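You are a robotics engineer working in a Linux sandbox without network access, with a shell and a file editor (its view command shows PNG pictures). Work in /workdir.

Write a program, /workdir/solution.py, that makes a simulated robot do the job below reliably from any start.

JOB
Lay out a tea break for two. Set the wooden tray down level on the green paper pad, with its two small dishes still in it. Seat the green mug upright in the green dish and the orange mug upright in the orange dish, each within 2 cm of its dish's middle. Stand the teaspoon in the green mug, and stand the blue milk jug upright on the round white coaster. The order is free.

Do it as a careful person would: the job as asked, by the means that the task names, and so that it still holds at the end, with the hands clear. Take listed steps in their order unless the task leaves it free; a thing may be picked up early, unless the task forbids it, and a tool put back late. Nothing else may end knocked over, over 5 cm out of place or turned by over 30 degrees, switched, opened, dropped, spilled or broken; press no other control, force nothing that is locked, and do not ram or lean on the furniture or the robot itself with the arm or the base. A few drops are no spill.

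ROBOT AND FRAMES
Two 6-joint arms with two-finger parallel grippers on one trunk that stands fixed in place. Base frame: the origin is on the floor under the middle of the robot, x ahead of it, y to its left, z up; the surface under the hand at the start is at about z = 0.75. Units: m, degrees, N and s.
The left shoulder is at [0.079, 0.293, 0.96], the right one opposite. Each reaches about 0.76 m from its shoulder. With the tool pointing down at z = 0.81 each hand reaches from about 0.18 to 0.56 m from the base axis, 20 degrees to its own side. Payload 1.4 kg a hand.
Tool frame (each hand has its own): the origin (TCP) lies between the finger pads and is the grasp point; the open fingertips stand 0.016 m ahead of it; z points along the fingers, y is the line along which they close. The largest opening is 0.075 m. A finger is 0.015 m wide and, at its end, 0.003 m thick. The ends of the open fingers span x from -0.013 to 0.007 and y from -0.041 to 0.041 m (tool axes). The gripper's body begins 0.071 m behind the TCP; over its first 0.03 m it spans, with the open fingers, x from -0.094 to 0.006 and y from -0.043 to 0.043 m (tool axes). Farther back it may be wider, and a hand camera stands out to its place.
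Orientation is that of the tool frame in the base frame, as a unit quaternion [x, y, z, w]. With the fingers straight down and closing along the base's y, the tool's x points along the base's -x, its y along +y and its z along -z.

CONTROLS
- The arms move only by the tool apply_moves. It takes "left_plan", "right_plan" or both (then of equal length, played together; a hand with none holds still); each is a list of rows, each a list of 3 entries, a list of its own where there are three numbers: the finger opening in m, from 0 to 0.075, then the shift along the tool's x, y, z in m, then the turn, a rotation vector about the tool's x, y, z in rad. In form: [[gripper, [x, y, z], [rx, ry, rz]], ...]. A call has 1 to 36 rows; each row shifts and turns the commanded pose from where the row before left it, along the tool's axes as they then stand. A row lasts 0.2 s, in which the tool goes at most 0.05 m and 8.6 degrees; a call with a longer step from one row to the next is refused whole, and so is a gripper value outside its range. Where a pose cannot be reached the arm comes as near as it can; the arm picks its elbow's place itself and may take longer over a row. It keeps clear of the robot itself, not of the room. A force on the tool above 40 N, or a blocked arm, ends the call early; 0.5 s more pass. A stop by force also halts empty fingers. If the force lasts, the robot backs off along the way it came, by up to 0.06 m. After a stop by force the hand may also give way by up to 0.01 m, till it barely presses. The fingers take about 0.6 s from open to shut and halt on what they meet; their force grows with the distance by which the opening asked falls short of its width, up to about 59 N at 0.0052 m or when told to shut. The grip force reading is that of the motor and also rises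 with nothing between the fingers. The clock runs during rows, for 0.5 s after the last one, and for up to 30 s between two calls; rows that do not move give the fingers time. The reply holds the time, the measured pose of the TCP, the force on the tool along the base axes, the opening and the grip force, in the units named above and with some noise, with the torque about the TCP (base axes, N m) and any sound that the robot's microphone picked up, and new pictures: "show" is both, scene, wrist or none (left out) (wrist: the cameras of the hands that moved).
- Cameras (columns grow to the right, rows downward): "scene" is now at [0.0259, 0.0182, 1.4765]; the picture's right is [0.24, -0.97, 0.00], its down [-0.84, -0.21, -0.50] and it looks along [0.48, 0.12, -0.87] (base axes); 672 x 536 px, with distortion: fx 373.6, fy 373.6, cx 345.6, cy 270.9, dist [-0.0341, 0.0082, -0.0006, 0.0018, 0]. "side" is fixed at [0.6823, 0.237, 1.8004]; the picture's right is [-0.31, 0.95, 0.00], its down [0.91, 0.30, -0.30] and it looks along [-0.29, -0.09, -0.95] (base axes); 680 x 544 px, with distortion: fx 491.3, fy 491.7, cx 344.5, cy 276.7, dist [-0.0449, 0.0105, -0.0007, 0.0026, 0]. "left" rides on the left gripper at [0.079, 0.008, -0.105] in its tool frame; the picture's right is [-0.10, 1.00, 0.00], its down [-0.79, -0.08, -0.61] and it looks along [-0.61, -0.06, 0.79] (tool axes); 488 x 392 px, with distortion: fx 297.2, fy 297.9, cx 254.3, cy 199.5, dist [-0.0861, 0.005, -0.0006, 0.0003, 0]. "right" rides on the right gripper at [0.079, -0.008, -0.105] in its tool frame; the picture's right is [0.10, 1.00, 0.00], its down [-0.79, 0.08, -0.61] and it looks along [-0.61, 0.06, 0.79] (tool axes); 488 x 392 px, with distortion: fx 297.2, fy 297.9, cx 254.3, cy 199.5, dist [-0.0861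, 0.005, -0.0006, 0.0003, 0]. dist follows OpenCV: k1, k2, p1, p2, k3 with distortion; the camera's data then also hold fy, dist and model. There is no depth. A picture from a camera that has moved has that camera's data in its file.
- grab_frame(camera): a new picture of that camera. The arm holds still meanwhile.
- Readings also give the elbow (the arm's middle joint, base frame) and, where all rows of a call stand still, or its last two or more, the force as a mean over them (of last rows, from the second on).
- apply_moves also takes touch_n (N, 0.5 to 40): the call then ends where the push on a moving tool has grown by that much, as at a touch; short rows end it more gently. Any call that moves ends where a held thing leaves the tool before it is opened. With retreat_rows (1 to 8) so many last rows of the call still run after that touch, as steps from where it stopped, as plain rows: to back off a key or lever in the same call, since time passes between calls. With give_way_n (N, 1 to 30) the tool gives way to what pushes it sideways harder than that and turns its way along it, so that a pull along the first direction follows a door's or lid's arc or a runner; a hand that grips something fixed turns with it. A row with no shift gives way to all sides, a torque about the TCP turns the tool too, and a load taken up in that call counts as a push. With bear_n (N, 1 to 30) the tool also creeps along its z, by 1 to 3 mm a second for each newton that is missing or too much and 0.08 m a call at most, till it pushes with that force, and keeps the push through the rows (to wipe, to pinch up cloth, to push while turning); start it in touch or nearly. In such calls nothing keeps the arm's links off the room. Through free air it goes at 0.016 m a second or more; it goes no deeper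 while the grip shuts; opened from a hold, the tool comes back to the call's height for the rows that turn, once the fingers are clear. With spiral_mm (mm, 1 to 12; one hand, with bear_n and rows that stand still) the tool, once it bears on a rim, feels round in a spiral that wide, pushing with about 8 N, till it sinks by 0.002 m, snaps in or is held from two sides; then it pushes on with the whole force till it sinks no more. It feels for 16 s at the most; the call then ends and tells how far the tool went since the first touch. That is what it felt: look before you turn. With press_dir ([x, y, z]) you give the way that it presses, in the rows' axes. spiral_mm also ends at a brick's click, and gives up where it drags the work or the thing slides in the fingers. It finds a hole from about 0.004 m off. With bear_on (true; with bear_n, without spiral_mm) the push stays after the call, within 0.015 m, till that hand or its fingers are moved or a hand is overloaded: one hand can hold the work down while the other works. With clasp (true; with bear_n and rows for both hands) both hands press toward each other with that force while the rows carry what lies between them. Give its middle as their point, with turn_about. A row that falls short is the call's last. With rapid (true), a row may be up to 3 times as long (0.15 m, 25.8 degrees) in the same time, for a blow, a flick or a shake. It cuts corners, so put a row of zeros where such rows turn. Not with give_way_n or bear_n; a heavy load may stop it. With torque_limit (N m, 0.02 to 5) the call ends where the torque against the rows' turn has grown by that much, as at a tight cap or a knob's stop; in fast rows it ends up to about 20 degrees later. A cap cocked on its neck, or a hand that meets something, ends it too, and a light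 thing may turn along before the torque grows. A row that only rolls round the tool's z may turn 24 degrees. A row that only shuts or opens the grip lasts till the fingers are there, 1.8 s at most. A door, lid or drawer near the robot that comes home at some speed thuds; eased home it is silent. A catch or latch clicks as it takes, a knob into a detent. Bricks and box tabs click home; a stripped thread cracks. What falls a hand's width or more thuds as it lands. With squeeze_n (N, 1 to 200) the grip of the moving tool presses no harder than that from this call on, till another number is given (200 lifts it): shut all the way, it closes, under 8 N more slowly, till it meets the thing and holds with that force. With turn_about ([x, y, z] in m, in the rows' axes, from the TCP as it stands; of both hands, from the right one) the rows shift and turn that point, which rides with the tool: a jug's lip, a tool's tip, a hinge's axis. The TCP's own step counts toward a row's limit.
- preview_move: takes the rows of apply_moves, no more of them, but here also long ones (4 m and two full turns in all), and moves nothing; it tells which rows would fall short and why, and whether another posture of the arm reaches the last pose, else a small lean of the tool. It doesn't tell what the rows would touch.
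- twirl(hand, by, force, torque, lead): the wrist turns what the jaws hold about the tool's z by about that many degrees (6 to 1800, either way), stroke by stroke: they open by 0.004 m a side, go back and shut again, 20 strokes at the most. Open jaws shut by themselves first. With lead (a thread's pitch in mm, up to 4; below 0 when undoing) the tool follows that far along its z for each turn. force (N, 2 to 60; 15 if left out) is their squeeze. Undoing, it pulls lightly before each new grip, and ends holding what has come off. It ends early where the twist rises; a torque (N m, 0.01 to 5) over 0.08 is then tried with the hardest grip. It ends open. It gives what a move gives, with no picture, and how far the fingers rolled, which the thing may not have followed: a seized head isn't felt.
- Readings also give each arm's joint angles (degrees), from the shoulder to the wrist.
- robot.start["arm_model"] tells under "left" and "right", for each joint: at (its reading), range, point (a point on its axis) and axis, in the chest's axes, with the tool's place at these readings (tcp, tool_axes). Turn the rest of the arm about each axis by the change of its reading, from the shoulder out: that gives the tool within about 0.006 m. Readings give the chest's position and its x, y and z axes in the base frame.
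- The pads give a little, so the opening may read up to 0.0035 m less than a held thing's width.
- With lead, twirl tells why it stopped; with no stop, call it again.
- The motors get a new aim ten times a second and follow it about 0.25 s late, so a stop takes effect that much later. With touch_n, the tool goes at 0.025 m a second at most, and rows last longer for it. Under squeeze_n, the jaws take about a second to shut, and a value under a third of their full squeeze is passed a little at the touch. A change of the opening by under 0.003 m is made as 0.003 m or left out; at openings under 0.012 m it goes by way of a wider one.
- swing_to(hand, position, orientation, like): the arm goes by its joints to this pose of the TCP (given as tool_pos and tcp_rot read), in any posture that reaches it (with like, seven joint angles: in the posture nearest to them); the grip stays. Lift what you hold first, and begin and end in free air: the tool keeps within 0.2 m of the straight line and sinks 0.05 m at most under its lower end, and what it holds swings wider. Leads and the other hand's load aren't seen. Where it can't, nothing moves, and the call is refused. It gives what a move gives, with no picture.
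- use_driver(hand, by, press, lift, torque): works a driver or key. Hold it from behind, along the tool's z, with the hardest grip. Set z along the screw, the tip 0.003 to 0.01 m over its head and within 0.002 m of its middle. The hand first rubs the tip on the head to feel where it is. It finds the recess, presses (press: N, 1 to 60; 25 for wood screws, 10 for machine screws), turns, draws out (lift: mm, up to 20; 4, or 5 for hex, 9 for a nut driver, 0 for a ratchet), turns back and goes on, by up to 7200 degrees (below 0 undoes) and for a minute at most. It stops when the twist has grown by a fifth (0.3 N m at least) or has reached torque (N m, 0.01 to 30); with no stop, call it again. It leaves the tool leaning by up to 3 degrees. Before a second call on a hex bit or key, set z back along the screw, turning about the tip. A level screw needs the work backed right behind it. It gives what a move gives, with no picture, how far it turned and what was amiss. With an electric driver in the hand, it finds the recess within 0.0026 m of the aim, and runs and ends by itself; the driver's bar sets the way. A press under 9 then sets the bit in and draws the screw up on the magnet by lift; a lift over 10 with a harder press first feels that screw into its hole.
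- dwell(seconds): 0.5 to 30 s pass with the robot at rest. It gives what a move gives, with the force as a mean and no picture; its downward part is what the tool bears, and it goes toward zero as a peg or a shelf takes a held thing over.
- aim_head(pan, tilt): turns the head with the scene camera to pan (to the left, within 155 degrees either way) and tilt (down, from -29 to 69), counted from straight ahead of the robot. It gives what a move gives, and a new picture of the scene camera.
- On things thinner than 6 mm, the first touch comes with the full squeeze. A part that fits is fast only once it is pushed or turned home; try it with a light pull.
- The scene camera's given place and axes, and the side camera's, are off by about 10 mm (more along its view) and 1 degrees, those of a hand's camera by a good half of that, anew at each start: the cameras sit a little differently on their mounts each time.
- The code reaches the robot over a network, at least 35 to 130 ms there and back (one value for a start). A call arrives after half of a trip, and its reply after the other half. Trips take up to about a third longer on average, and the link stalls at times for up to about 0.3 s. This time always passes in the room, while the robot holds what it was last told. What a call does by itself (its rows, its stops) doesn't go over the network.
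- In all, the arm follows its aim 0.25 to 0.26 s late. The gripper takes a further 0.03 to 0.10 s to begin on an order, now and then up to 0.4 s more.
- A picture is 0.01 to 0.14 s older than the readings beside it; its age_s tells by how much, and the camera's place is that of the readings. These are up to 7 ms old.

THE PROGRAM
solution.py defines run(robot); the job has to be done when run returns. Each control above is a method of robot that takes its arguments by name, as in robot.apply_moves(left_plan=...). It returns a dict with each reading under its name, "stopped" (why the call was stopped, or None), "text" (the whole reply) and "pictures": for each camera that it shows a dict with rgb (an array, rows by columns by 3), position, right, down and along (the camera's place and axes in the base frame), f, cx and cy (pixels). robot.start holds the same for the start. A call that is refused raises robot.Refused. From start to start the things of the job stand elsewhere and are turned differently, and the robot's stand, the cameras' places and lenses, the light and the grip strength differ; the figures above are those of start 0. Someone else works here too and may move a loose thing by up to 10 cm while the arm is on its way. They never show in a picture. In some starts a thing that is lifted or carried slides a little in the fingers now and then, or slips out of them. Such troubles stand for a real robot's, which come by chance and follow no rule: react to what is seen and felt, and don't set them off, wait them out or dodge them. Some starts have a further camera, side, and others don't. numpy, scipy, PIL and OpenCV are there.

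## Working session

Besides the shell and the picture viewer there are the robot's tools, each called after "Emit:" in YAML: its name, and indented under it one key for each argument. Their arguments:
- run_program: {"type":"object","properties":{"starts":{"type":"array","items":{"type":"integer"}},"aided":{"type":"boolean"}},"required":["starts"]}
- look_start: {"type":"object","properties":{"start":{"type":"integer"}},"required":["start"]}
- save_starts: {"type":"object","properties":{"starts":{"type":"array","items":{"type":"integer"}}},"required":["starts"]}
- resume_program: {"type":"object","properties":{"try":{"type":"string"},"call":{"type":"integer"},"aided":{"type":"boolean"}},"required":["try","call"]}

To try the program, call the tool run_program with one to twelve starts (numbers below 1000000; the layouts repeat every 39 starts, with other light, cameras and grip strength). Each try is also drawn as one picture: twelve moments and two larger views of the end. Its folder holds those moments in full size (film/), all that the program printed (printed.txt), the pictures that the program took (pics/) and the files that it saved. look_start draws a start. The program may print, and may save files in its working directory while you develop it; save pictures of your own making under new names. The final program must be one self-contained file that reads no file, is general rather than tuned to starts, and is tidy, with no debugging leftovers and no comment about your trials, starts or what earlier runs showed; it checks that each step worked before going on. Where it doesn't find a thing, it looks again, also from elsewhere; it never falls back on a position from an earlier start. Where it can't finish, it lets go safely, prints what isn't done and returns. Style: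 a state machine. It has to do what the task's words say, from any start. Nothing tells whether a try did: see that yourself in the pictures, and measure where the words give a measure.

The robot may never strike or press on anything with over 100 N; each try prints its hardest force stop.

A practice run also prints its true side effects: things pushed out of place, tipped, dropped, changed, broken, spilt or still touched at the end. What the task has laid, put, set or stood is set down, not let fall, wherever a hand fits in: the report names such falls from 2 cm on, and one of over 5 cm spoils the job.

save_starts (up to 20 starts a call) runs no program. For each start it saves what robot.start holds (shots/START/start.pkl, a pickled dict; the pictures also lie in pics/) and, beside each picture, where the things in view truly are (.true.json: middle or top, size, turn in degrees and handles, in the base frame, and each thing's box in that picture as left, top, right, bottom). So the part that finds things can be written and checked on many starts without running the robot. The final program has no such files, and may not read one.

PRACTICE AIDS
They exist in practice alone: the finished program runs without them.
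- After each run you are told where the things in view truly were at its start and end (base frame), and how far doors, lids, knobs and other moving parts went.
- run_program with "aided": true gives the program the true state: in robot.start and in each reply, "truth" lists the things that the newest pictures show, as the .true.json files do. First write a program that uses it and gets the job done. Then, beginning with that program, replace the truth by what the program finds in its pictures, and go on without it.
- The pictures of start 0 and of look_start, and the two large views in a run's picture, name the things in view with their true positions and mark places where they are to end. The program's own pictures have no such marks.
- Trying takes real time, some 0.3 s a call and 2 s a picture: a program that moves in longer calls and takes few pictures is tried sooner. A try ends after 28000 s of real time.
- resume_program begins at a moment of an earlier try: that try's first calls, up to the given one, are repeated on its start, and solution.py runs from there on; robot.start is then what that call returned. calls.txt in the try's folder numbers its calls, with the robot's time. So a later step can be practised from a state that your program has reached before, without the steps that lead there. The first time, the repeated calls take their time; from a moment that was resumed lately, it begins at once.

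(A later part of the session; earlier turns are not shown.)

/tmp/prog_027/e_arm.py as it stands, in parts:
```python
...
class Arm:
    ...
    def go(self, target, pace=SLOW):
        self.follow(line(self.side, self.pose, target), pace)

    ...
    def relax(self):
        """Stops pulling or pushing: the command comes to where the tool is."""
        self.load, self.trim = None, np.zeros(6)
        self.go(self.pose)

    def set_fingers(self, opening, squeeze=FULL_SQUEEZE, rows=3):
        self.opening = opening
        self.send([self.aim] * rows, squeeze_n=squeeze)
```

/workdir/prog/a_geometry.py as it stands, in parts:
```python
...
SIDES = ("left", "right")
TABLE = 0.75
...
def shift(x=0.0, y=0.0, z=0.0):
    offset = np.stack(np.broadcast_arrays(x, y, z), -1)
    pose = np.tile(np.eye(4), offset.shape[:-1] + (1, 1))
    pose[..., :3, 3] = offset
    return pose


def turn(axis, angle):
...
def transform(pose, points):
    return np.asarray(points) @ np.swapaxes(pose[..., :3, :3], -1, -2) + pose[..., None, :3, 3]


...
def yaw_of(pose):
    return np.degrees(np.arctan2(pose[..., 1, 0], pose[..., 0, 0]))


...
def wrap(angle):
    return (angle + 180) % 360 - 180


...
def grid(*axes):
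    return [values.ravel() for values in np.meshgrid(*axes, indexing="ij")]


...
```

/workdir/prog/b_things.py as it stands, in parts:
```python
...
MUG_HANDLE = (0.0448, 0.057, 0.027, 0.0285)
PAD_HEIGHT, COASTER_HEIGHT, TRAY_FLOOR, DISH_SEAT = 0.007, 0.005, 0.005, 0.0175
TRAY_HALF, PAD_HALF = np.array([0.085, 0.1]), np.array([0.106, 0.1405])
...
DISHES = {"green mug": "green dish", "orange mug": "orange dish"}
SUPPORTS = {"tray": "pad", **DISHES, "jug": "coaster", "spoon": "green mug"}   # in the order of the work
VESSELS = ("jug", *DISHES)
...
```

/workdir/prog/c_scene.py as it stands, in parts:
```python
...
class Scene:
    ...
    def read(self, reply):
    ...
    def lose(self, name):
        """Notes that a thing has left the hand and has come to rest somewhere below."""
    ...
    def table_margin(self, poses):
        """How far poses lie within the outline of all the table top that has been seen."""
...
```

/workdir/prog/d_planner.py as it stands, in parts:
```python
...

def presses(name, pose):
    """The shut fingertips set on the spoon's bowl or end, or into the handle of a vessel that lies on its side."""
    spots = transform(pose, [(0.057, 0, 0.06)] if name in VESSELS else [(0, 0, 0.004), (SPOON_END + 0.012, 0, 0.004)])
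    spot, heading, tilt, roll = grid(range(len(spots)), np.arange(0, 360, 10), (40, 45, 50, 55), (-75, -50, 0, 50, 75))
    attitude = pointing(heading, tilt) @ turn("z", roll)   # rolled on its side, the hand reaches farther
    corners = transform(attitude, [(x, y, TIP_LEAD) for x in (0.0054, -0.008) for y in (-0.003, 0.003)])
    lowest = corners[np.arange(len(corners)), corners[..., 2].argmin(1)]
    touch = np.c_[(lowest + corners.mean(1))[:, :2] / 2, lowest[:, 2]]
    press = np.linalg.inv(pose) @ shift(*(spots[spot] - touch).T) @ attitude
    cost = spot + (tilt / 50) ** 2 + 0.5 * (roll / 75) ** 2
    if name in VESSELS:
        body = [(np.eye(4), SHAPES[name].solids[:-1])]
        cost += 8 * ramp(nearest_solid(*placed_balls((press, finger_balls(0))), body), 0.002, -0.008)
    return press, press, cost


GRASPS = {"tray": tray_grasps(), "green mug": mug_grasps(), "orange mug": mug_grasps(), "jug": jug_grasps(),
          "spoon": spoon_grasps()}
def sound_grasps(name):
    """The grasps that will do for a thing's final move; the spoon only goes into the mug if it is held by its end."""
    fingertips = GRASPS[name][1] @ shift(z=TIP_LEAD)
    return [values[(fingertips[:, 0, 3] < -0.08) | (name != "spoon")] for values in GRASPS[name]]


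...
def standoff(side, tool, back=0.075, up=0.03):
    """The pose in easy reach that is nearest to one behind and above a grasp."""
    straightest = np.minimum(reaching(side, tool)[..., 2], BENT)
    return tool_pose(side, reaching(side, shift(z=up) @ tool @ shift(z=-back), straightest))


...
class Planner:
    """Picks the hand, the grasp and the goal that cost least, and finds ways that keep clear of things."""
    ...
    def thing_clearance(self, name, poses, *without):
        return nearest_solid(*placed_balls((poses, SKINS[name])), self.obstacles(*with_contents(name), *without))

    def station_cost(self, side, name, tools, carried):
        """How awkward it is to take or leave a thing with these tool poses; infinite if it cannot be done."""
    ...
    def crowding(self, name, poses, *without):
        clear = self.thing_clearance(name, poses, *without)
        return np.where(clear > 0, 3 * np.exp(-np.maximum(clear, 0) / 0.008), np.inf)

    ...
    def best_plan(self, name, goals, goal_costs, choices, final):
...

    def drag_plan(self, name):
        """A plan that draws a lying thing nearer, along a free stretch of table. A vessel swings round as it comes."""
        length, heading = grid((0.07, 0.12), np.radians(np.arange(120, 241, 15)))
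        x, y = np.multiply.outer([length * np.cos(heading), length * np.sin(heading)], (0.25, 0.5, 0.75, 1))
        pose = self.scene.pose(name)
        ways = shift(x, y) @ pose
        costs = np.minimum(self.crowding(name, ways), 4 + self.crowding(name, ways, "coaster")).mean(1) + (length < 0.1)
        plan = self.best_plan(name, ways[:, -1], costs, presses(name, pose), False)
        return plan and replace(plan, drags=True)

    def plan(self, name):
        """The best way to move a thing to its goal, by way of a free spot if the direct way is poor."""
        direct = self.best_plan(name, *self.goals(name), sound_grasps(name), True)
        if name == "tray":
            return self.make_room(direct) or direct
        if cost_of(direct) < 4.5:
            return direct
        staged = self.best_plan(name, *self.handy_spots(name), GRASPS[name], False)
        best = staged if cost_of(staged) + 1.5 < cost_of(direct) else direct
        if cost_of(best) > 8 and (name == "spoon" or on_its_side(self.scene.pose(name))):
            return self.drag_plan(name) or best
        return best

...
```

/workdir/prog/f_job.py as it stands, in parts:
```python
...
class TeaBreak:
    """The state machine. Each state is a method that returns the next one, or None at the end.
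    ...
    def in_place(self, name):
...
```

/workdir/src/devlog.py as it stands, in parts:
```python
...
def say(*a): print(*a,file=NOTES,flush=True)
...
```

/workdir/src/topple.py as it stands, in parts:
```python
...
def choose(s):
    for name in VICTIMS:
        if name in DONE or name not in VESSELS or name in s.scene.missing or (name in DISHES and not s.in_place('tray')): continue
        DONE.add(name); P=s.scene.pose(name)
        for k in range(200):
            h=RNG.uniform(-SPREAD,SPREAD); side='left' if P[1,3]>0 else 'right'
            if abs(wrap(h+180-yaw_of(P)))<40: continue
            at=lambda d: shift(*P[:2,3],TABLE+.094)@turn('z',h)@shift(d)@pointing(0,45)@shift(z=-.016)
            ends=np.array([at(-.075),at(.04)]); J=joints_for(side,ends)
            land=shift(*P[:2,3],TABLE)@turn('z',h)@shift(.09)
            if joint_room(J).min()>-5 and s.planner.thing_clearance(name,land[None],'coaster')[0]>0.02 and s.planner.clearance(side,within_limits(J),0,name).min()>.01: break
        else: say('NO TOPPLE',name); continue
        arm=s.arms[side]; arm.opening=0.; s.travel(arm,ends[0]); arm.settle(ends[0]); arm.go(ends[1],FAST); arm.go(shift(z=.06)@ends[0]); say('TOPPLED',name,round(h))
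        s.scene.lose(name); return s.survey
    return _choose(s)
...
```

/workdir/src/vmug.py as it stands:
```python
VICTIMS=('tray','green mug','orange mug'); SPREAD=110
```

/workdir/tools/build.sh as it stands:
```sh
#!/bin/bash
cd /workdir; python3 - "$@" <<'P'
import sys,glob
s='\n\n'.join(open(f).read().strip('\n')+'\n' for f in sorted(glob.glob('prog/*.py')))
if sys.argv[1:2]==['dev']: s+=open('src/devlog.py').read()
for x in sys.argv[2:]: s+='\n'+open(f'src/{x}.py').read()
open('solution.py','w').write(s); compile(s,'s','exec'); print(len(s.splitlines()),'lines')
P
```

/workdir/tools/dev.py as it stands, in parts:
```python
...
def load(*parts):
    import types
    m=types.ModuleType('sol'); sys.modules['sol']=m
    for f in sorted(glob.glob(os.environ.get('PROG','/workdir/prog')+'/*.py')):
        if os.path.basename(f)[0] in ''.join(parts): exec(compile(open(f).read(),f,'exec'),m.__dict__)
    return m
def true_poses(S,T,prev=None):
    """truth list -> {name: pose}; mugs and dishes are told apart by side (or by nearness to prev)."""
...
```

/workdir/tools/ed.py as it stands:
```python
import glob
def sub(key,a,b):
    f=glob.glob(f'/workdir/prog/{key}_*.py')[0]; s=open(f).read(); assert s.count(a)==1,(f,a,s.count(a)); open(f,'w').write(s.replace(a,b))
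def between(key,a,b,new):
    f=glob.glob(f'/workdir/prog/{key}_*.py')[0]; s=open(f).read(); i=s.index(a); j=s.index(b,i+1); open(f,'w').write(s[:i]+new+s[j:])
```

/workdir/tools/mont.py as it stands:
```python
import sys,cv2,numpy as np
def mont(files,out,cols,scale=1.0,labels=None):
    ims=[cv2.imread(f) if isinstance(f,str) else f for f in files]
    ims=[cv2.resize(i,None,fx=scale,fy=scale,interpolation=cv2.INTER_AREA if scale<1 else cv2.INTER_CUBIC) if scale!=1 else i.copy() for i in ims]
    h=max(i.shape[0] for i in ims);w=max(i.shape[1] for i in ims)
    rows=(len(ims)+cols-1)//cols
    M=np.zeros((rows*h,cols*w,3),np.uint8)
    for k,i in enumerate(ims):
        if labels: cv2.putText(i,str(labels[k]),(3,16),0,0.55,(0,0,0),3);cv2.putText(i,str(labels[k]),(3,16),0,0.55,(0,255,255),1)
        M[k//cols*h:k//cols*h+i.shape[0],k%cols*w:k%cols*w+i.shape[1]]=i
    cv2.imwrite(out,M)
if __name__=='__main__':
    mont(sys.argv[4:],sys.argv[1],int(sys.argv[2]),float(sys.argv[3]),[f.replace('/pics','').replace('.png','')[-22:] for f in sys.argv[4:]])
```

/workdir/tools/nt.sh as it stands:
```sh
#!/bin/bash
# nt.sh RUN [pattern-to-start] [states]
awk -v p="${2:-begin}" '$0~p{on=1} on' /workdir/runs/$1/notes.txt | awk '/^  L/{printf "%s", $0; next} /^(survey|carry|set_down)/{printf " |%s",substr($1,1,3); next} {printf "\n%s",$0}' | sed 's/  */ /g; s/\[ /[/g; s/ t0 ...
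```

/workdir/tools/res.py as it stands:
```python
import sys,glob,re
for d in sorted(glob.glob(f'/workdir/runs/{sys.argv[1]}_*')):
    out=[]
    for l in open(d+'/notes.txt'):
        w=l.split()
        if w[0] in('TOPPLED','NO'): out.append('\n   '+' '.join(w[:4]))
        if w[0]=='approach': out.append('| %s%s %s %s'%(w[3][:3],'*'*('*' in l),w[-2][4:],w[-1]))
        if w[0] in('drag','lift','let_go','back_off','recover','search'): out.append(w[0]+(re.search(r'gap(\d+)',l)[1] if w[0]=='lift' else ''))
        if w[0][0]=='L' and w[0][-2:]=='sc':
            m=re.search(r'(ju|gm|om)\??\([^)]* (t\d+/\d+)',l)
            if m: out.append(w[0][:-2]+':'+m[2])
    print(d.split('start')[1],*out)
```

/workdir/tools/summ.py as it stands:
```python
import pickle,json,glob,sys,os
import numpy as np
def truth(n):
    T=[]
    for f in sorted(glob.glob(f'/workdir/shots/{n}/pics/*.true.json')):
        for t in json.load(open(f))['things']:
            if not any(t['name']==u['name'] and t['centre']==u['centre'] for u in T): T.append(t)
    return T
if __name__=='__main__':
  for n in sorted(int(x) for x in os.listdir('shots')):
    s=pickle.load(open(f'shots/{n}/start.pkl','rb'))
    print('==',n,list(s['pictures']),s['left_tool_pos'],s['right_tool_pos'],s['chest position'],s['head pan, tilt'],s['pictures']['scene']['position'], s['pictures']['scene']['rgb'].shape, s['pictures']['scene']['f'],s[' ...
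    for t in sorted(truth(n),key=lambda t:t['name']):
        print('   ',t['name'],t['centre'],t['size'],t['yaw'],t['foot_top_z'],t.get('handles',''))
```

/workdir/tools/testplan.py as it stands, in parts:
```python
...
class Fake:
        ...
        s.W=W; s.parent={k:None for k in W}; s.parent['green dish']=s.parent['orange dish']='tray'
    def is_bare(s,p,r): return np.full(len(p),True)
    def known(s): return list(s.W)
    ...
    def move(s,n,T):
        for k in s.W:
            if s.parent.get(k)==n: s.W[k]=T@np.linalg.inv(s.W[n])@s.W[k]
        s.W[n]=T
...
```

```bash
cd /workdir && python3 tools/res.py 030; grep -B3 -A3 STOPPED runs/030_start{4,25}/notes.txt | cut -c1-150; for s in 32; do echo == $s; tools/nt.sh 030_start$s TOPPLED 40 250; done
```

```text
13 
   TOPPLED jug 31 L2:t96/96 | jug* 3.4 tilt40 drag L5:t76/76 | jug* 3.0 tilt40 drag L8:t76/76 | jug* 3.0 tilt40 drag L11:t75/76 | jug 5.3 tilt38 back_off L15:t98/96 | jug* 2.9 tilt40 drag L18:t76/76 | jug 4.6 tilt70 lift4 L26:t1/4 let_go L33:t0/0
2 L0:t0/0 
   TOPPLED jug -66 L2:t78/96 | jug* 2.8 tilt40 drag L5:t79/76 | jug* 5.2 tilt71 lift7 L10:t2/13 let_go L15:t1/0 | jug 0.7 tilt55 lift61 L20:t0/3 let_go L25:t0/0
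20 L0:t0/0 
   TOPPLED jug 64 L2:t97/96 | jug 4.1 tilt44 lift61 L7:t1/1 let_go L14:t0/0
25 recover | jug 0.5 tilt55 lift60 L9:t1/3 let_go L16:t1/0
32 L0:t0/0 
   TOPPLED jug 89 L2:t98/96 | jug* 2.8 tilt40 drag L5:t95/96 | jug* 2.7 tilt40 drag L8:t95/96 | jug* 2.7 tilt40 drag L11:t96/96 | jug 5.2 tilt27 back_off L13:t97/96 | jug* 2.0 tilt40 drag L16:t97/76 search L19:t97/76 L21:t97/76 | jug* 2.4 tilt40 drag L25:t81/76 search L28:t81/76 L30:t81/76 | jug 1.8 tilt34 back_off L37:t97/96 | jug 7.5 tilt70 lift4 L45:t0/7 let_go L50:t0/0
4 L0:t0/0 recover | jug 0.4 tilt50 lift61 L8:t1/2 let_go L13:t1/0
runs/030_start4/notes.txt-  L0sc gm(111 593 0 y0 t0/0) MISSING ['orange mug', 'spoon']
runs/030_start4/notes.txt-survey c1 t0 
runs/030_start4/notes.txt-  L1sc MISSING []
runs/030_start4/notes.txt:   STOPPED 6 stopped in row 5 (left hand): the force on the tool passed its limit a
runs/030_start4/notes.txt-recover c6 t22 
runs/030_start4/notes.txt-survey c6 t22 
runs/030_start4/notes.txt-  L2sc 
--
runs/030_start25/notes.txt-  L0sc MISSING []
runs/030_start25/notes.txt-survey c1 t0 
runs/030_start25/notes.txt-  L1sc 
runs/030_start25/notes.txt:   STOPPED 6 stopped in row 5 (left hand): the force on the tool passed its limit a
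runs/030_start25/notes.txt-recover c6 t23 
runs/030_start25/notes.txt-survey c6 t23 
runs/030_start25/notes.txt-  L2sc 
== 32
TOPPLED jug 89 |sur L2sc ju(-8 -45 76 y-1 t98/96) 
approach c12 t40 jug* l [250 520 1017] gap0.0 cost2.8 tilt40 L3le ju(-2 -45 77 y-1 t98/96) L4le ju(-1 -45 77 y-1 t98/96) 
drag c16 t55 jug* l [354 453 813] gap12.0 |sur L5sc ju(-9 -38 73 t95/96) 
approach c24 t78 jug* l [250 520 1018] gap0.0 cost2.7 tilt40 L6le ju(-8 -41 76 y1 t95/96) L7le ju(-8 -41 76 y1 t95/96) 
drag c28 t91 jug* l [294 532 812] gap12.0 |sur L8sc ju(-16 -32 73 y-1 t95/96) 
approach c36 t113 jug* l [250 520 1018] gap0.0 cost2.7 tilt40 L9le ju(-17 -37 77 t95/96) L10le ju(-18 -37 78 t96/96) 
drag c40 t127 jug* l [246 617 813] gap12.0 |sur L11sc ju(24 -10 74 y-117 t96/96) 
approach c48 t149 jug l [250 520 1021] gap0.5 cost5.2 tilt27 L12le ju(-20 -35 77 y2 t97/96) 
back_off c50 t160 jug l [205 738 875] gap74.7 off[6 36 123 134 64 -23] |sur L13sc ju(-20 -34 79 y1 t97/96) 
approach c55 t173 jug* l [250 520 1020] gap74.7 cost2.0 tilt40 L14le ju(-21 -34 78 y1 t96/96) L15le ju(-21 -34 78 y1 t96/96) 
drag c59 t183 jug* l [202 703 814] gap12.5 |sur L16sc ju?(-20 -14 88 y12 t97/76) MISSING ['jug']
search c67 t207 L17si ju?(-20 -15 88 y12 t97/76) L18le ju?(-21 -16 88 y12 t97/76) L19sc ju?(-21 -16 88 y12 t97/76) L20ri ju?(-20 -15 88 y12 t97/76) L21sc ju?(-19 -15 88 y12 t97/76) L22le ju(-17 -44 76 y1 t81/76) MISSING []
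approach c78 t233 jug* l [250 520 1019] gap0.0 cost2.4 tilt40 L23le ju(-16 -33 77 y2 t80/76) L24le ju(-17 -33 77 y2 t80/76) 
drag c82 t243 jug* l [157 789 815] gap12.0 |sur L25sc ju?(-34 -121 76 y-76 t81/76) MISSING ['jug']
search c90 t266 L26si ju?(-34 -121 76 y-76 t81/76) L27le ju?(-34 -121 76 y-76 t81/76) L28sc ju?(-34 -121 76 y-76 t81/76) L29ri ju?(-33 -120 76 y-76 t81/76) L30sc ju?(-33 -120 76 y-76 t81/76) L31le ju(46 -36 65 y-163 t72/76) MISSING []
approach c101 t294 jug l [250 521 1018] gap0.0 cost1.8 tilt34 L32le ju(44 -34 70 y-160 t70/76) L33le ju(43 -34 72 y-161 t72/76) L34le ju(43 -34 73 y-162 t73/76) L35le ju(43 -34 73 y-162 t73/76) 
grasp c109 t305 jug l [128 753 836] gap75.0 off[3 0 -37 -1 0 -1] L36le ju(45 -36 79 y-1 t97/96) 
back_off c111 t308 jug l [142 762 813] gap74.7 off[-8 24 16 117 -24 57] |sur L37sc ju?(45 -36 79 y-1 t97/96) 
approach c116 t322 jug l [251 521 1022] gap75.0 cost7.5 tilt70 L38le ju(44 -35 82 y-1 t97/96) L39le ju(44 -35 82 y-1 t97/96) L40le ju(44 -35 82 y-1 t97/96) L41le ju(44 -34 80 y-1 t97/94) 
grasp c124 t338 jug l [115 783 829] gap40.0 off[2 -4 -36 0 0 -1] L42le ju(44 -34 81 y-2 t97/96) L43le ju(44 -34 81 y-2 t97/96) 
lift c129 t345 jug l [147 793 814] gap4.7 off[0 0 0 0 0 0] L44le ju(46 -35 91 y-8 t100/100) co?(6 -3 0) |car L45sc ju?(10 2 8 y4 t0/7) co?(6 -4 0) L46le ju(14 2 6 y3 t1/7) co?(6 -4 0) L47le ju(13 1 7 y3 t1/6) co?(6 -4 0) |set L48le ju(13 1 6 y3 t0/5)
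let_go c140 t365 jug l [673 164 859] gap4.7 off[3 1 1] L49le ju(9 3 0 y1) |sur L50sc ju(6 0 -1 y1) 
finish c146 t376 
```

```bash
cd /workdir && python3 - <<'EOF'
import sys; sys.path.insert(0,'tools')
from ed import *
between('d','    def drag_plan(self, name):','    def plan(self, name):','''    def drag_plan(self, name):
        """A plan that draws a lying thing along a free stretch of table, to where it is easier to take, or nearer."""
        length, heading = grid((0.07, 0.12), np.arange(0, 360, 15))
        pose, pulls = self.scene.pose(name), (turn("z", heading) @ shift(length))[:, :3, 3].T
        ways = drawn_along(name, pose, heading[:, None], length[:, None] * (0.25, 0.5, 0.75, 1))
        ends, (grasps, _, grasp_costs) = ways[:, -1], sound_grasps(name)
        taking = [self.station_cost(side, name, ends[:, None] @ grasps, True) + grasp_costs for side in SIDES]
        costs = np.minimum(np.min(taking, (0, 2)), 8 + 40 * np.hypot(ends[:, 0, 3] - 0.4, abs(ends[:, 1, 3]) - 0.25))
        costs += np.minimum(self.crowding(name, ways), 4 + self.crowding(name, ways, "coaster")).mean(1)
        costs[self.scene.table_margin(ends) < 0.08] = np.inf
        if name in VESSELS:   # the fingers are to pull it, not to push it
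            costs[abs(wrap(heading - yaw_of(pose))) > 110] = np.inf
        plan = self.best_plan(name, shift(*pulls) @ pose, costs, presses(name, pose), False)
        return plan and replace(plan, drags=True)

''')
sub('d','''def presses(name, pose):''','''def drawn_along(name, pose, heading, length):
    """The pose of a lying thing after a pull. A vessel swings round as it trails behind its handle."""
    handle = shift(*transform(pose, [HANDLE_HOLE])[0])
    across = np.radians(wrap(heading - yaw_of(pose))) * (name in VESSELS)
    swing = np.degrees(across - 2 * np.arctan(np.tan(across / 2) * np.exp(-length / 0.085)))
    return handle @ turn("z", heading) @ shift(length) @ turn("z", swing - heading) @ np.linalg.inv(handle) @ pose


def presses(name, pose):''')
sub('d','[(0.057, 0, 0.06)] if','[HANDLE_HOLE] if')
sub('b','''PAD_HEIGHT, COASTER''','''HANDLE_HOLE = (0.057, 0, 0.06)   # of the mugs and of the jug
PAD_HEIGHT, COASTER''')
EOF
sed -i 's/    def is_bare(s,p,r): return np.full(len(p),True)/&\n    def table_margin(s,p): return np.full(len(p),1.)/' tools/testplan.py
cat > tools/testlying2.py <<'EOF'
from dev import *
S=load('abd')
exec(open('tools/testplan.py').read().split("def ang")[0].split("S=load('abd')")[1])
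rng=np.random.default_rng(int(sys.argv[1])); res=[]
for n in range(int(sys.argv[1]),39,2):
    sc=Fake(true_poses(S,truth(n))); P=S.Planner(sc)
    p=P.plan('tray')
    if p.name!='tray': continue
    sc.move('tray',p.goal)
    for name in S.DISHES: sc.W[name]=sc.W[S.DISHES[name]]@S.shift(z=.0175)@S.turn('z',90)
    A=sc.W['jug'].copy(); D=sc.W['coaster']
    for _ in range(50):
        t=rng.uniform(); h=rng.uniform(-100,100); out=[]
        T=S.shift(*(D[:2,3]*t+A[:2,3]*(1-t)),.791)@S.turn('z',h)@S.turn('y',96)@S.turn('z',rng.choice([68,-68]))
        sc.W['jug']=T
        if S.Planner(sc).thing_clearance('jug',T[None],'coaster')[0]>0.005: break
    t0=time.time()
    for k in range(5):
        T=sc.W['jug']; q=S.Planner(sc).plan('jug'); out.append('%s %d %s'%(np.round(T[:2,3],2),np.degrees(np.arctan2(T[1,2],T[0,2])),q and '%.1f'%q.cost))
        if not q or not q.drags: break
        d=(q.goal-T)[:2,3]; sc.W['jug']=S.drawn_along('jug',T,np.degrees(np.arctan2(d[1],d[0])),np.hypot(*d))
    print(n,' > '.join(out),'%.0fs'%(time.time()-t0),flush=True)
EOF
(OMP_NUM_THREADS=1 timeout 550 python3 tools/testlying2.py 0 > /tmp/l0.txt 2>&1 &) ; OMP_NUM_THREADS=1 timeout 550 python3 tools/testlying2.py 1 > /tmp/l1.txt 2>&1; sleep 8; cat /tmp/l0.txt /tmp/l1.txt
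```

```text
0 [0.67 0.38] -46 None 3s
2 [0.49 0.4 ] 62 6.4 > [0.52 0.35] 130 4.2 2s
4 [0.69 0.15] 21 None 3s
6 [0.67 0.48] 87 None 2s
8 [0.66 0.3 ] -99 5.4 3s
10 [0.66 0.36] 45 32.0 > [0.61 0.35] -15 10.4 > [0.57 0.38] -76 7.9 15s
12 [0.59 0.1 ] 72 7.9 3s
18 [0.61 0.24] -15 11.9 > [0.56 0.25] -67 6.4 > [0.55 0.3 ] -124 3.9 6s
20 [0.35 0.29] -75 3.8 0s
22 [0.64 0.31] 23 23.7 > [0.61 0.24] -14 13.0 > [0.56 0.25] -67 8.4 > [0.58 0.3 ] -132 5.5 13s
24 [0.51 0.05] 99 4.6 4s
26 [0.73 0.16] 30 None 1s
28 [0.68 0.35] -22 12.9 > [0.64 0.38] -79 7.9 4s
30 [ 0.71 -0.25] 5 24.8 > [ 0.65 -0.24] 54 10.3 > [ 0.63 -0.26] 87 7.9 6s
32 [0.47 0.3 ] -2 10.4 > [0.42 0.23] -32 6.9 > [0.42 0.29] -100 4.4 7s
34 [ 0.74 -0.38] -28 None 2s
36 [0.61 0.14] -35 11.1 > [0.57 0.11] -47 10.4 > [0.58 0.16] -115 7.9 12s
38 [0.55 0.35] -21 10.4 > [0.5  0.38] -79 7.9 7s
1 [0.65 0.39] 90 7.9 2s
3 [0.82 0.28] -37 None 1s
7 [0.68 0.28] 65 9.5 > [0.68 0.24] 123 6.4 > [0.55 0.18] 107 5.1 5s
9 [ 0.72 -0.26] -94 7.4 1s
11 [0.62 0.48] 7 13.9 > [0.57 0.51] -57 7.9 8s
13 [0.62 0.41] -39 33.9 > [0.57 0.4 ] 26 11.9 > [0.51 0.41] 71 6.3 > [0.49 0.36] 125 3.8 13s
15 [0.63 0.25] -73 21.2 > [0.68 0.21] -118 4.1 6s
17 [0.59 0.32] -47 11.8 > [0.65 0.32] -92 6.5 5s
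19 [0.69 0.37] -43 None 3s
21 [0.72 0.24] 92 8.0 2s
23 [0.66 0.11] 8 39.9 > [0.64 0.08] -19 16.0 > [0.62 0.11] -59 10.5 > [0.56 0.06] -50 19.1 > [ 0.51 -0.08] -11 12.5 12s
25 [0.56 0.24] 93 7.9 2s
27 [0.7  0.32] -76 None 2s
29 [0.59 0.25] 22 16.5 > [0.65 0.23] 67 22.1 > [0.71 0.26] 112 4.7 15s
31 [0.64 0.3 ] -92 7.9 4s
33 [0.64 0.05] -87 10.7 > [0.61 0.1 ] -131 6.8 > [0.55 0.19] -143 5.5 7s
35 [0.68 0.14] 70 8.8 > [0.61 0.11] 105 6.4 > [0.48 0.1 ] 91 4.5 5s
37 [0.64 0.2 ] 67 17.7 > [0.7  0.22] 112 21.5 > [0.75 0.29] 148 17.0 > [0.74 0.25] 103 27.0 > [0.76 0.3 ] 149 25.6 5s
```

```bash
cd /workdir && sed -i 's/arm.go(ends\[1\],FAST)/arm.go(ends[1],STEADY)/; s/if abs(wrap(h+180-yaw_of(P)))<40: continue/if abs(wrap(h+180-yaw_of(P)))<40 or name=="jug" and abs(wrap(h-yaw_of(P)))<25: continue/' src/topple.py && tools/build.sh dev vmug topple
```

```text
2111 lines
```

Emit:
run_program:
  starts: [0,10,20,25]
  aided: true

```text
start 0: the program ran to its end; ended at 196 s after 88 calls; force stops 0; side effects: none; picture: runs/031_start0/film.png
truly, at the start (base frame, m): finished work tray middle [0.65, 0.05, 0.765], turned -90.0 degrees; paper pad middle [0.423, 0.06, 0.753], turned -90.0 degrees; mug middle [0.429, 0.388, 0.797], turned -90.0 degrees; clay trinket dish middle [0.635, 0.094, 0.764], turned -90.0 degrees; mug middle [0.356, -0.135, 0.797], turned -90.0 degrees; clay trinket dish middle [0.665, 0.006, 0.764], turned -90.0 degrees; teaspoon middle [0.53, -0.13, 0.757], turned -45.0 degrees; milk jug middle [0.587, 0.527, 0.8], turned 33.0 degrees; coaster blank middle [0.725, 0.304, 0.752], turned 23.0 degrees
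truly, at the end (base frame, m): finished work tray middle [0.416, 0.058, 0.772], turned -88.0 degrees; paper pad middle [0.422, 0.06, 0.753], turned -90.0 degrees; mug middle [0.384, 0.107, 0.827], turned 166.0 degrees; clay trinket dish middle [0.401, 0.101, 0.771], turned -88.0 degrees; mug middle [0.418, 0.002, 0.827], turned -141.0 degrees; clay trinket dish middle [0.433, 0.014, 0.771], turned -88.0 degrees; teaspoon middle [0.53, -0.13, 0.757], turned -45.0 degrees; milk jug middle [0.587, 0.527, 0.8], turned 33.0 degrees; coaster blank middle [0.725, 0.304, 0.752], turned 23.0 degrees
tries {'tray': 1, 'green mug': 1, 'orange mug': 1} stops 0 t 195.6

start 10: the program ran to its end; ended at 203 s after 94 calls; force stops 0; side effects: none; picture: runs/031_start10/film.png
truly, at the start (base frame, m): finished work tray middle [0.72, -0.05, 0.765], turned -90.0 degrees; paper pad middle [0.399, -0.057, 0.753], turned 22.0 degrees; mug middle [0.495, 0.339, 0.797], turned -90.0 degrees; clay trinket dish middle [0.705, -0.006, 0.764], turned -90.0 degrees; mug middle [0.438, -0.331, 0.797], turned -90.0 degrees; clay trinket dish middle [0.735, -0.094, 0.764], turned -90.0 degrees; teaspoon middle [0.642, -0.398, 0.757], turned -48.0 degrees; milk jug middle [0.668, 0.386, 0.8], turned 57.0 degrees; coaster blank middle [0.626, 0.201, 0.752], turned 70.0 degrees
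truly, at the end (base frame, m): finished work tray middle [0.4, -0.055, 0.772], turned -67.0 degrees; paper pad middle [0.399, -0.057, 0.753], turned 22.0 degrees; mug middle [0.347, -0.021, 0.827], turned -172.0 degrees; clay trinket dish middle [0.369, -0.02, 0.771], turned -68.0 degrees; mug middle [0.446, -0.094, 0.827], turned -19.0 degrees; clay trinket dish middle [0.431, -0.088, 0.771], turned -67.0 degrees; teaspoon middle [0.642, -0.398, 0.757], turned -48.0 degrees; milk jug middle [0.668, 0.386, 0.8], turned 57.0 degrees; coaster blank middle [0.626, 0.201, 0.752], turned 70.0 degrees
tries {'tray': 1, 'green mug': 1, 'orange mug': 1} stops 0 t 202.8

start 20: the program ran to its end; ended at 201 s after 88 calls; force stops 0; side effects: none; picture: runs/031_start20/film.png
truly, at the start (base frame, m): finished work tray middle [0.55, -0.103, 0.765], turned -90.0 degrees; paper pad middle [0.3, -0.144, 0.753], turned -10.0 degrees; mug middle [0.427, 0.084, 0.797], turned -90.0 degrees; clay trinket dish middle [0.535, -0.059, 0.764], turned -90.0 degrees; mug middle [0.241, -0.425, 0.797], turned -90.0 degrees; clay trinket dish middle [0.565, -0.147, 0.764], turned -90.0 degrees; teaspoon middle [0.413, -0.44, 0.757], turned -115.0 degrees; milk jug middle [0.346, 0.307, 0.8], turned 71.0 degrees; coaster blank middle [0.698, 0.182, 0.752], turned 36.0 degrees
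truly, at the end (base frame, m): finished work tray middle [0.302, -0.149, 0.772], turned -98.0 degrees; paper pad middle [0.3, -0.144, 0.753], turned -10.0 degrees; mug middle [0.279, -0.106, 0.827], turned -175.0 degrees; clay trinket dish middle [0.294, -0.103, 0.771], turned -99.0 degrees; mug middle [0.324, -0.205, 0.827], turned -46.0 degrees; clay trinket dish middle [0.311, -0.194, 0.771], turned -98.0 degrees; teaspoon middle [0.413, -0.44, 0.757], turned -115.0 degrees; milk jug middle [0.346, 0.307, 0.8], turned 71.0 degrees; coaster blank middle [0.698, 0.182, 0.752], turned 36.0 degrees
tries {'tray': 1, 'green mug': 1, 'orange mug': 1} stops 0 t 200.9

start 25: the program ran to its end; ended at 183 s after 84 calls; force stops 0; side effects: none; picture: runs/031_start25/film.png
truly, at the start (base frame, m): finished work tray middle [0.55, -0.062, 0.765], turned -90.0 degrees; paper pad middle [0.323, -0.052, 0.753], turned -90.0 degrees; mug middle [0.312, 0.151, 0.797], turned -90.0 degrees; clay trinket dish middle [0.535, -0.018, 0.764], turned -90.0 degrees; mug middle [0.347, -0.274, 0.797], turned -90.0 degrees; clay trinket dish middle [0.565, -0.106, 0.764], turned -90.0 degrees; teaspoon middle [0.522, -0.208, 0.757], turned 9.0 degrees; milk jug middle [0.523, 0.276, 0.8], turned 93.0 degrees; coaster blank middle [0.732, 0.158, 0.752], turned -127.0 degrees
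truly, at the end (base frame, m): finished work tray middle [0.325, -0.05, 0.772], turned -88.0 degrees; paper pad middle [0.323, -0.052, 0.753], turned -90.0 degrees; mug middle [0.312, 0.008, 0.827], turned 54.0 degrees; clay trinket dish middle [0.308, -0.007, 0.771], turned -88.0 degrees; mug middle [0.353, -0.105, 0.827], turned -53.0 degrees; clay trinket dish middle [0.341, -0.093, 0.771], turned -88.0 degrees; teaspoon middle [0.522, -0.208, 0.757], turned 9.0 degrees; milk jug middle [0.523, 0.276, 0.8], turned 93.0 degrees; coaster blank middle [0.732, 0.158, 0.752], turned -127.0 degrees; bead spoon middle [0.51, 0.748, 0.757], turned 2.0 degrees
tries {'tray': 1, 'green mug': 1, 'orange mug': 1} stops 0 t 183.1
```

```bash
cd /workdir && cat > src/topple.py <<'EOF'
for k in list(SUPPORTS):
    if k not in VICTIMS: del SUPPORTS[k]
RNG=np.random.default_rng(); DONE=set(); _choose=TeaBreak.choose; TIP=[False]
def choose(s):
    for name in VICTIMS:
        if name in DONE or name not in VESSELS or name in s.scene.missing or (name in DISHES and not s.in_place('tray')): continue
        DONE.add(name); P=s.scene.pose(name)
        for k in range(30):
            h=RNG.uniform(-SPREAD,SPREAD); rolls=np.r_[60:121:20,240:301:20]; xy=P[:2,3]+RNG.uniform(-.05,.05,2)+(.05*(name=='jug'),0)
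            goals=shift(*xy,TABLE+.028)@turn('z',h)@turn('y',48)@turn('z',rolls)
            land=shift(*xy,TABLE)@turn('z',h)@shift(np.array([0,.08]))
            if s.planner.thing_clearance(name,land,'coaster').min()<0.01: continue
            plan=s.planner.best_plan(name,goals,0.*rolls,GRASPS[name],False)
            if plan and plan.cost<6: s.plan=plan; TIP[0]=h; return s.approach
        say('NO TOPPLE',name)
    return _choose(s)
TeaBreak.choose=choose
_let=TeaBreak.let_go
def let_go(s):
    if TIP[0] is False: return _let(s)
    arm=s.arm; arm.relax(); arm.set_fingers(s.plan.opening); arm.go(standoff(arm.side,arm.pose,.07,.04)); s.scene.lose(s.plan.name); say('TOPPLED',s.plan.name.split()[0],round(TIP[0])); TIP[0]=False
    return s.survey
TeaBreak.let_go=let_go
EOF
sed -i 's/SPREAD=110/SPREAD=150/' src/vmug.py; tools/build.sh dev vmug topple
```

```text
2114 lines
```

Emit:
run_program:
  starts: [0,10,20,25]
  aided: true

```text
start 0: the program ran to its end; ended at 388 s after 167 calls; force stops 0; side effects: tea mug tipped; picture: runs/032_start0/film.png
truly, at the start (base frame, m): finished work tray middle [0.65, 0.05, 0.765], turned -90.0 degrees; paper pad middle [0.423, 0.06, 0.753], turned -90.0 degrees; mug middle [0.429, 0.388, 0.797], turned -90.0 degrees; clay trinket dish middle [0.635, 0.094, 0.764], turned -90.0 degrees; mug middle [0.356, -0.135, 0.797], turned -90.0 degrees; clay trinket dish middle [0.665, 0.006, 0.764], turned -90.0 degrees; teaspoon middle [0.53, -0.13, 0.757], turned -45.0 degrees; milk jug middle [0.587, 0.527, 0.8], turned 33.0 degrees; coaster blank middle [0.725, 0.304, 0.752], turned 23.0 degrees
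truly, at the end (base frame, m): finished work tray middle [0.417, 0.058, 0.772], turned -89.0 degrees; paper pad middle [0.421, 0.06, 0.753], turned -90.0 degrees; mug middle [0.387, 0.098, 0.827], turned -176.0 degrees; clay trinket dish middle [0.402, 0.1, 0.771], turned -88.0 degrees; mug middle [0.337, -0.672, 0.031], turned -116.0 degrees; clay trinket dish middle [0.433, 0.014, 0.771], turned -89.0 degrees; teaspoon middle [0.53, -0.13, 0.757], turned -45.0 degrees; milk jug middle [0.587, 0.527, 0.8], turned 33.0 degrees; coaster blank middle [0.725, 0.304, 0.752], turned 23.0 degrees
Not done: the orange mug is not in its place at the orange dish (not found: orange mug).
tries {'tray': 1, 'green mug': 3} stops 0 t 387.6

start 10: the program ran to its end; ended at 280 s after 134 calls; force stops 0; side effects: none; picture: runs/032_start10/film.png
truly, at the start (base frame, m): finished work tray middle [0.72, -0.05, 0.765], turned -90.0 degrees; paper pad middle [0.399, -0.057, 0.753], turned 22.0 degrees; mug middle [0.495, 0.339, 0.797], turned -90.0 degrees; clay trinket dish middle [0.705, -0.006, 0.764], turned -90.0 degrees; mug middle [0.438, -0.331, 0.797], turned -90.0 degrees; clay trinket dish middle [0.735, -0.094, 0.764], turned -90.0 degrees; teaspoon middle [0.642, -0.398, 0.757], turned -48.0 degrees; milk jug middle [0.668, 0.386, 0.8], turned 57.0 degrees; coaster blank middle [0.626, 0.201, 0.752], turned 70.0 degrees
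truly, at the end (base frame, m): finished work tray middle [0.404, -0.054, 0.772], turned -69.0 degrees; paper pad middle [0.399, -0.057, 0.753], turned 22.0 degrees; mug middle [0.358, -0.029, 0.827], turned -128.0 degrees; clay trinket dish middle [0.376, -0.015, 0.771], turned -67.0 degrees; mug middle [0.43, -0.1, 0.827], turned -126.0 degrees; clay trinket dish middle [0.437, -0.089, 0.771], turned -68.0 degrees; teaspoon middle [0.642, -0.398, 0.757], turned -48.0 degrees; milk jug middle [0.668, 0.386, 0.8], turned 57.0 degrees; coaster blank middle [0.626, 0.201, 0.752], turned 70.0 degrees
tries {'tray': 2, 'green mug': 1, 'orange mug': 1} stops 1 t 279.8

start 20: the program ran to its end; ended at 703 s after 270 calls; force stops 0; side effects: tea mug tipped; picture: runs/032_start20/film.png
truly, at the start (base frame, m): finished work tray middle [0.55, -0.103, 0.765], turned -90.0 degrees; paper pad middle [0.3, -0.144, 0.753], turned -10.0 degrees; mug middle [0.427, 0.084, 0.797], turned -90.0 degrees; clay trinket dish middle [0.535, -0.059, 0.764], turned -90.0 degrees; mug middle [0.241, -0.425, 0.797], turned -90.0 degrees; clay trinket dish middle [0.565, -0.147, 0.764], turned -90.0 degrees; teaspoon middle [0.413, -0.44, 0.757], turned -115.0 degrees; milk jug middle [0.346, 0.307, 0.8], turned 71.0 degrees; coaster blank middle [0.698, 0.182, 0.752], turned 36.0 degrees
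truly, at the end (base frame, m): finished work tray middle [0.3, -0.15, 0.772], turned -97.0 degrees; paper pad middle [0.3, -0.144, 0.753], turned -10.0 degrees; mug middle [0.34, 0.196, 0.781], turned 56.0 degrees; clay trinket dish middle [0.29, -0.105, 0.771], turned -97.0 degrees; mug middle [0.318, -0.207, 0.827], turned -59.0 degrees; clay trinket dish middle [0.308, -0.196, 0.771], turned -97.0 degrees; teaspoon middle [0.413, -0.44, 0.757], turned -115.0 degrees; milk jug middle [0.346, 0.307, 0.8], turned 71.0 degrees; coaster blank middle [0.698, 0.182, 0.752], turned 36.0 degrees
Not done: the green mug is not in its place at the green dish (not found: green mug).
tries {'tray': 1, 'green mug': 9, 'orange mug': 2} stops 1 t 703.1

start 25: the program ran to its end; ended at 377 s after 182 calls; force stops 0; side effects: none; picture: runs/032_start25/film.png
truly, at the start (base frame, m): finished work tray middle [0.55, -0.062, 0.765], turned -90.0 degrees; paper pad middle [0.323, -0.052, 0.753], turned -90.0 degrees; mug middle [0.312, 0.151, 0.797], turned -90.0 degrees; clay trinket dish middle [0.535, -0.018, 0.764], turned -90.0 degrees; mug middle [0.347, -0.274, 0.797], turned -90.0 degrees; clay trinket dish middle [0.565, -0.106, 0.764], turned -90.0 degrees; teaspoon middle [0.522, -0.208, 0.757], turned 9.0 degrees; milk jug middle [0.523, 0.276, 0.8], turned 93.0 degrees; coaster blank middle [0.732, 0.158, 0.752], turned -127.0 degrees
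truly, at the end (base frame, m): finished work tray middle [0.324, -0.051, 0.772], turned -88.0 degrees; paper pad middle [0.323, -0.052, 0.753], turned -90.0 degrees; mug middle [0.294, -0.012, 0.827], turned -159.0 degrees; clay trinket dish middle [0.308, -0.008, 0.771], turned -88.0 degrees; mug middle [0.355, -0.093, 0.827], turned -5.0 degrees; clay trinket dish middle [0.34, -0.094, 0.771], turned -88.0 degrees; teaspoon middle [0.522, -0.208, 0.757], turned 9.0 degrees; milk jug middle [0.523, 0.276, 0.8], turned 93.0 degrees; coaster blank middle [0.732, 0.158, 0.752], turned -127.0 degrees; bead spoon middle [0.51, 0.748, 0.757], turned 2.0 degrees
Not done: the orange mug is not in its place at the orange dish (not found: orange dish).
tries {'tray': 1, 'green mug': 1, 'orange mug': 1} stops 0 t 376.6
```

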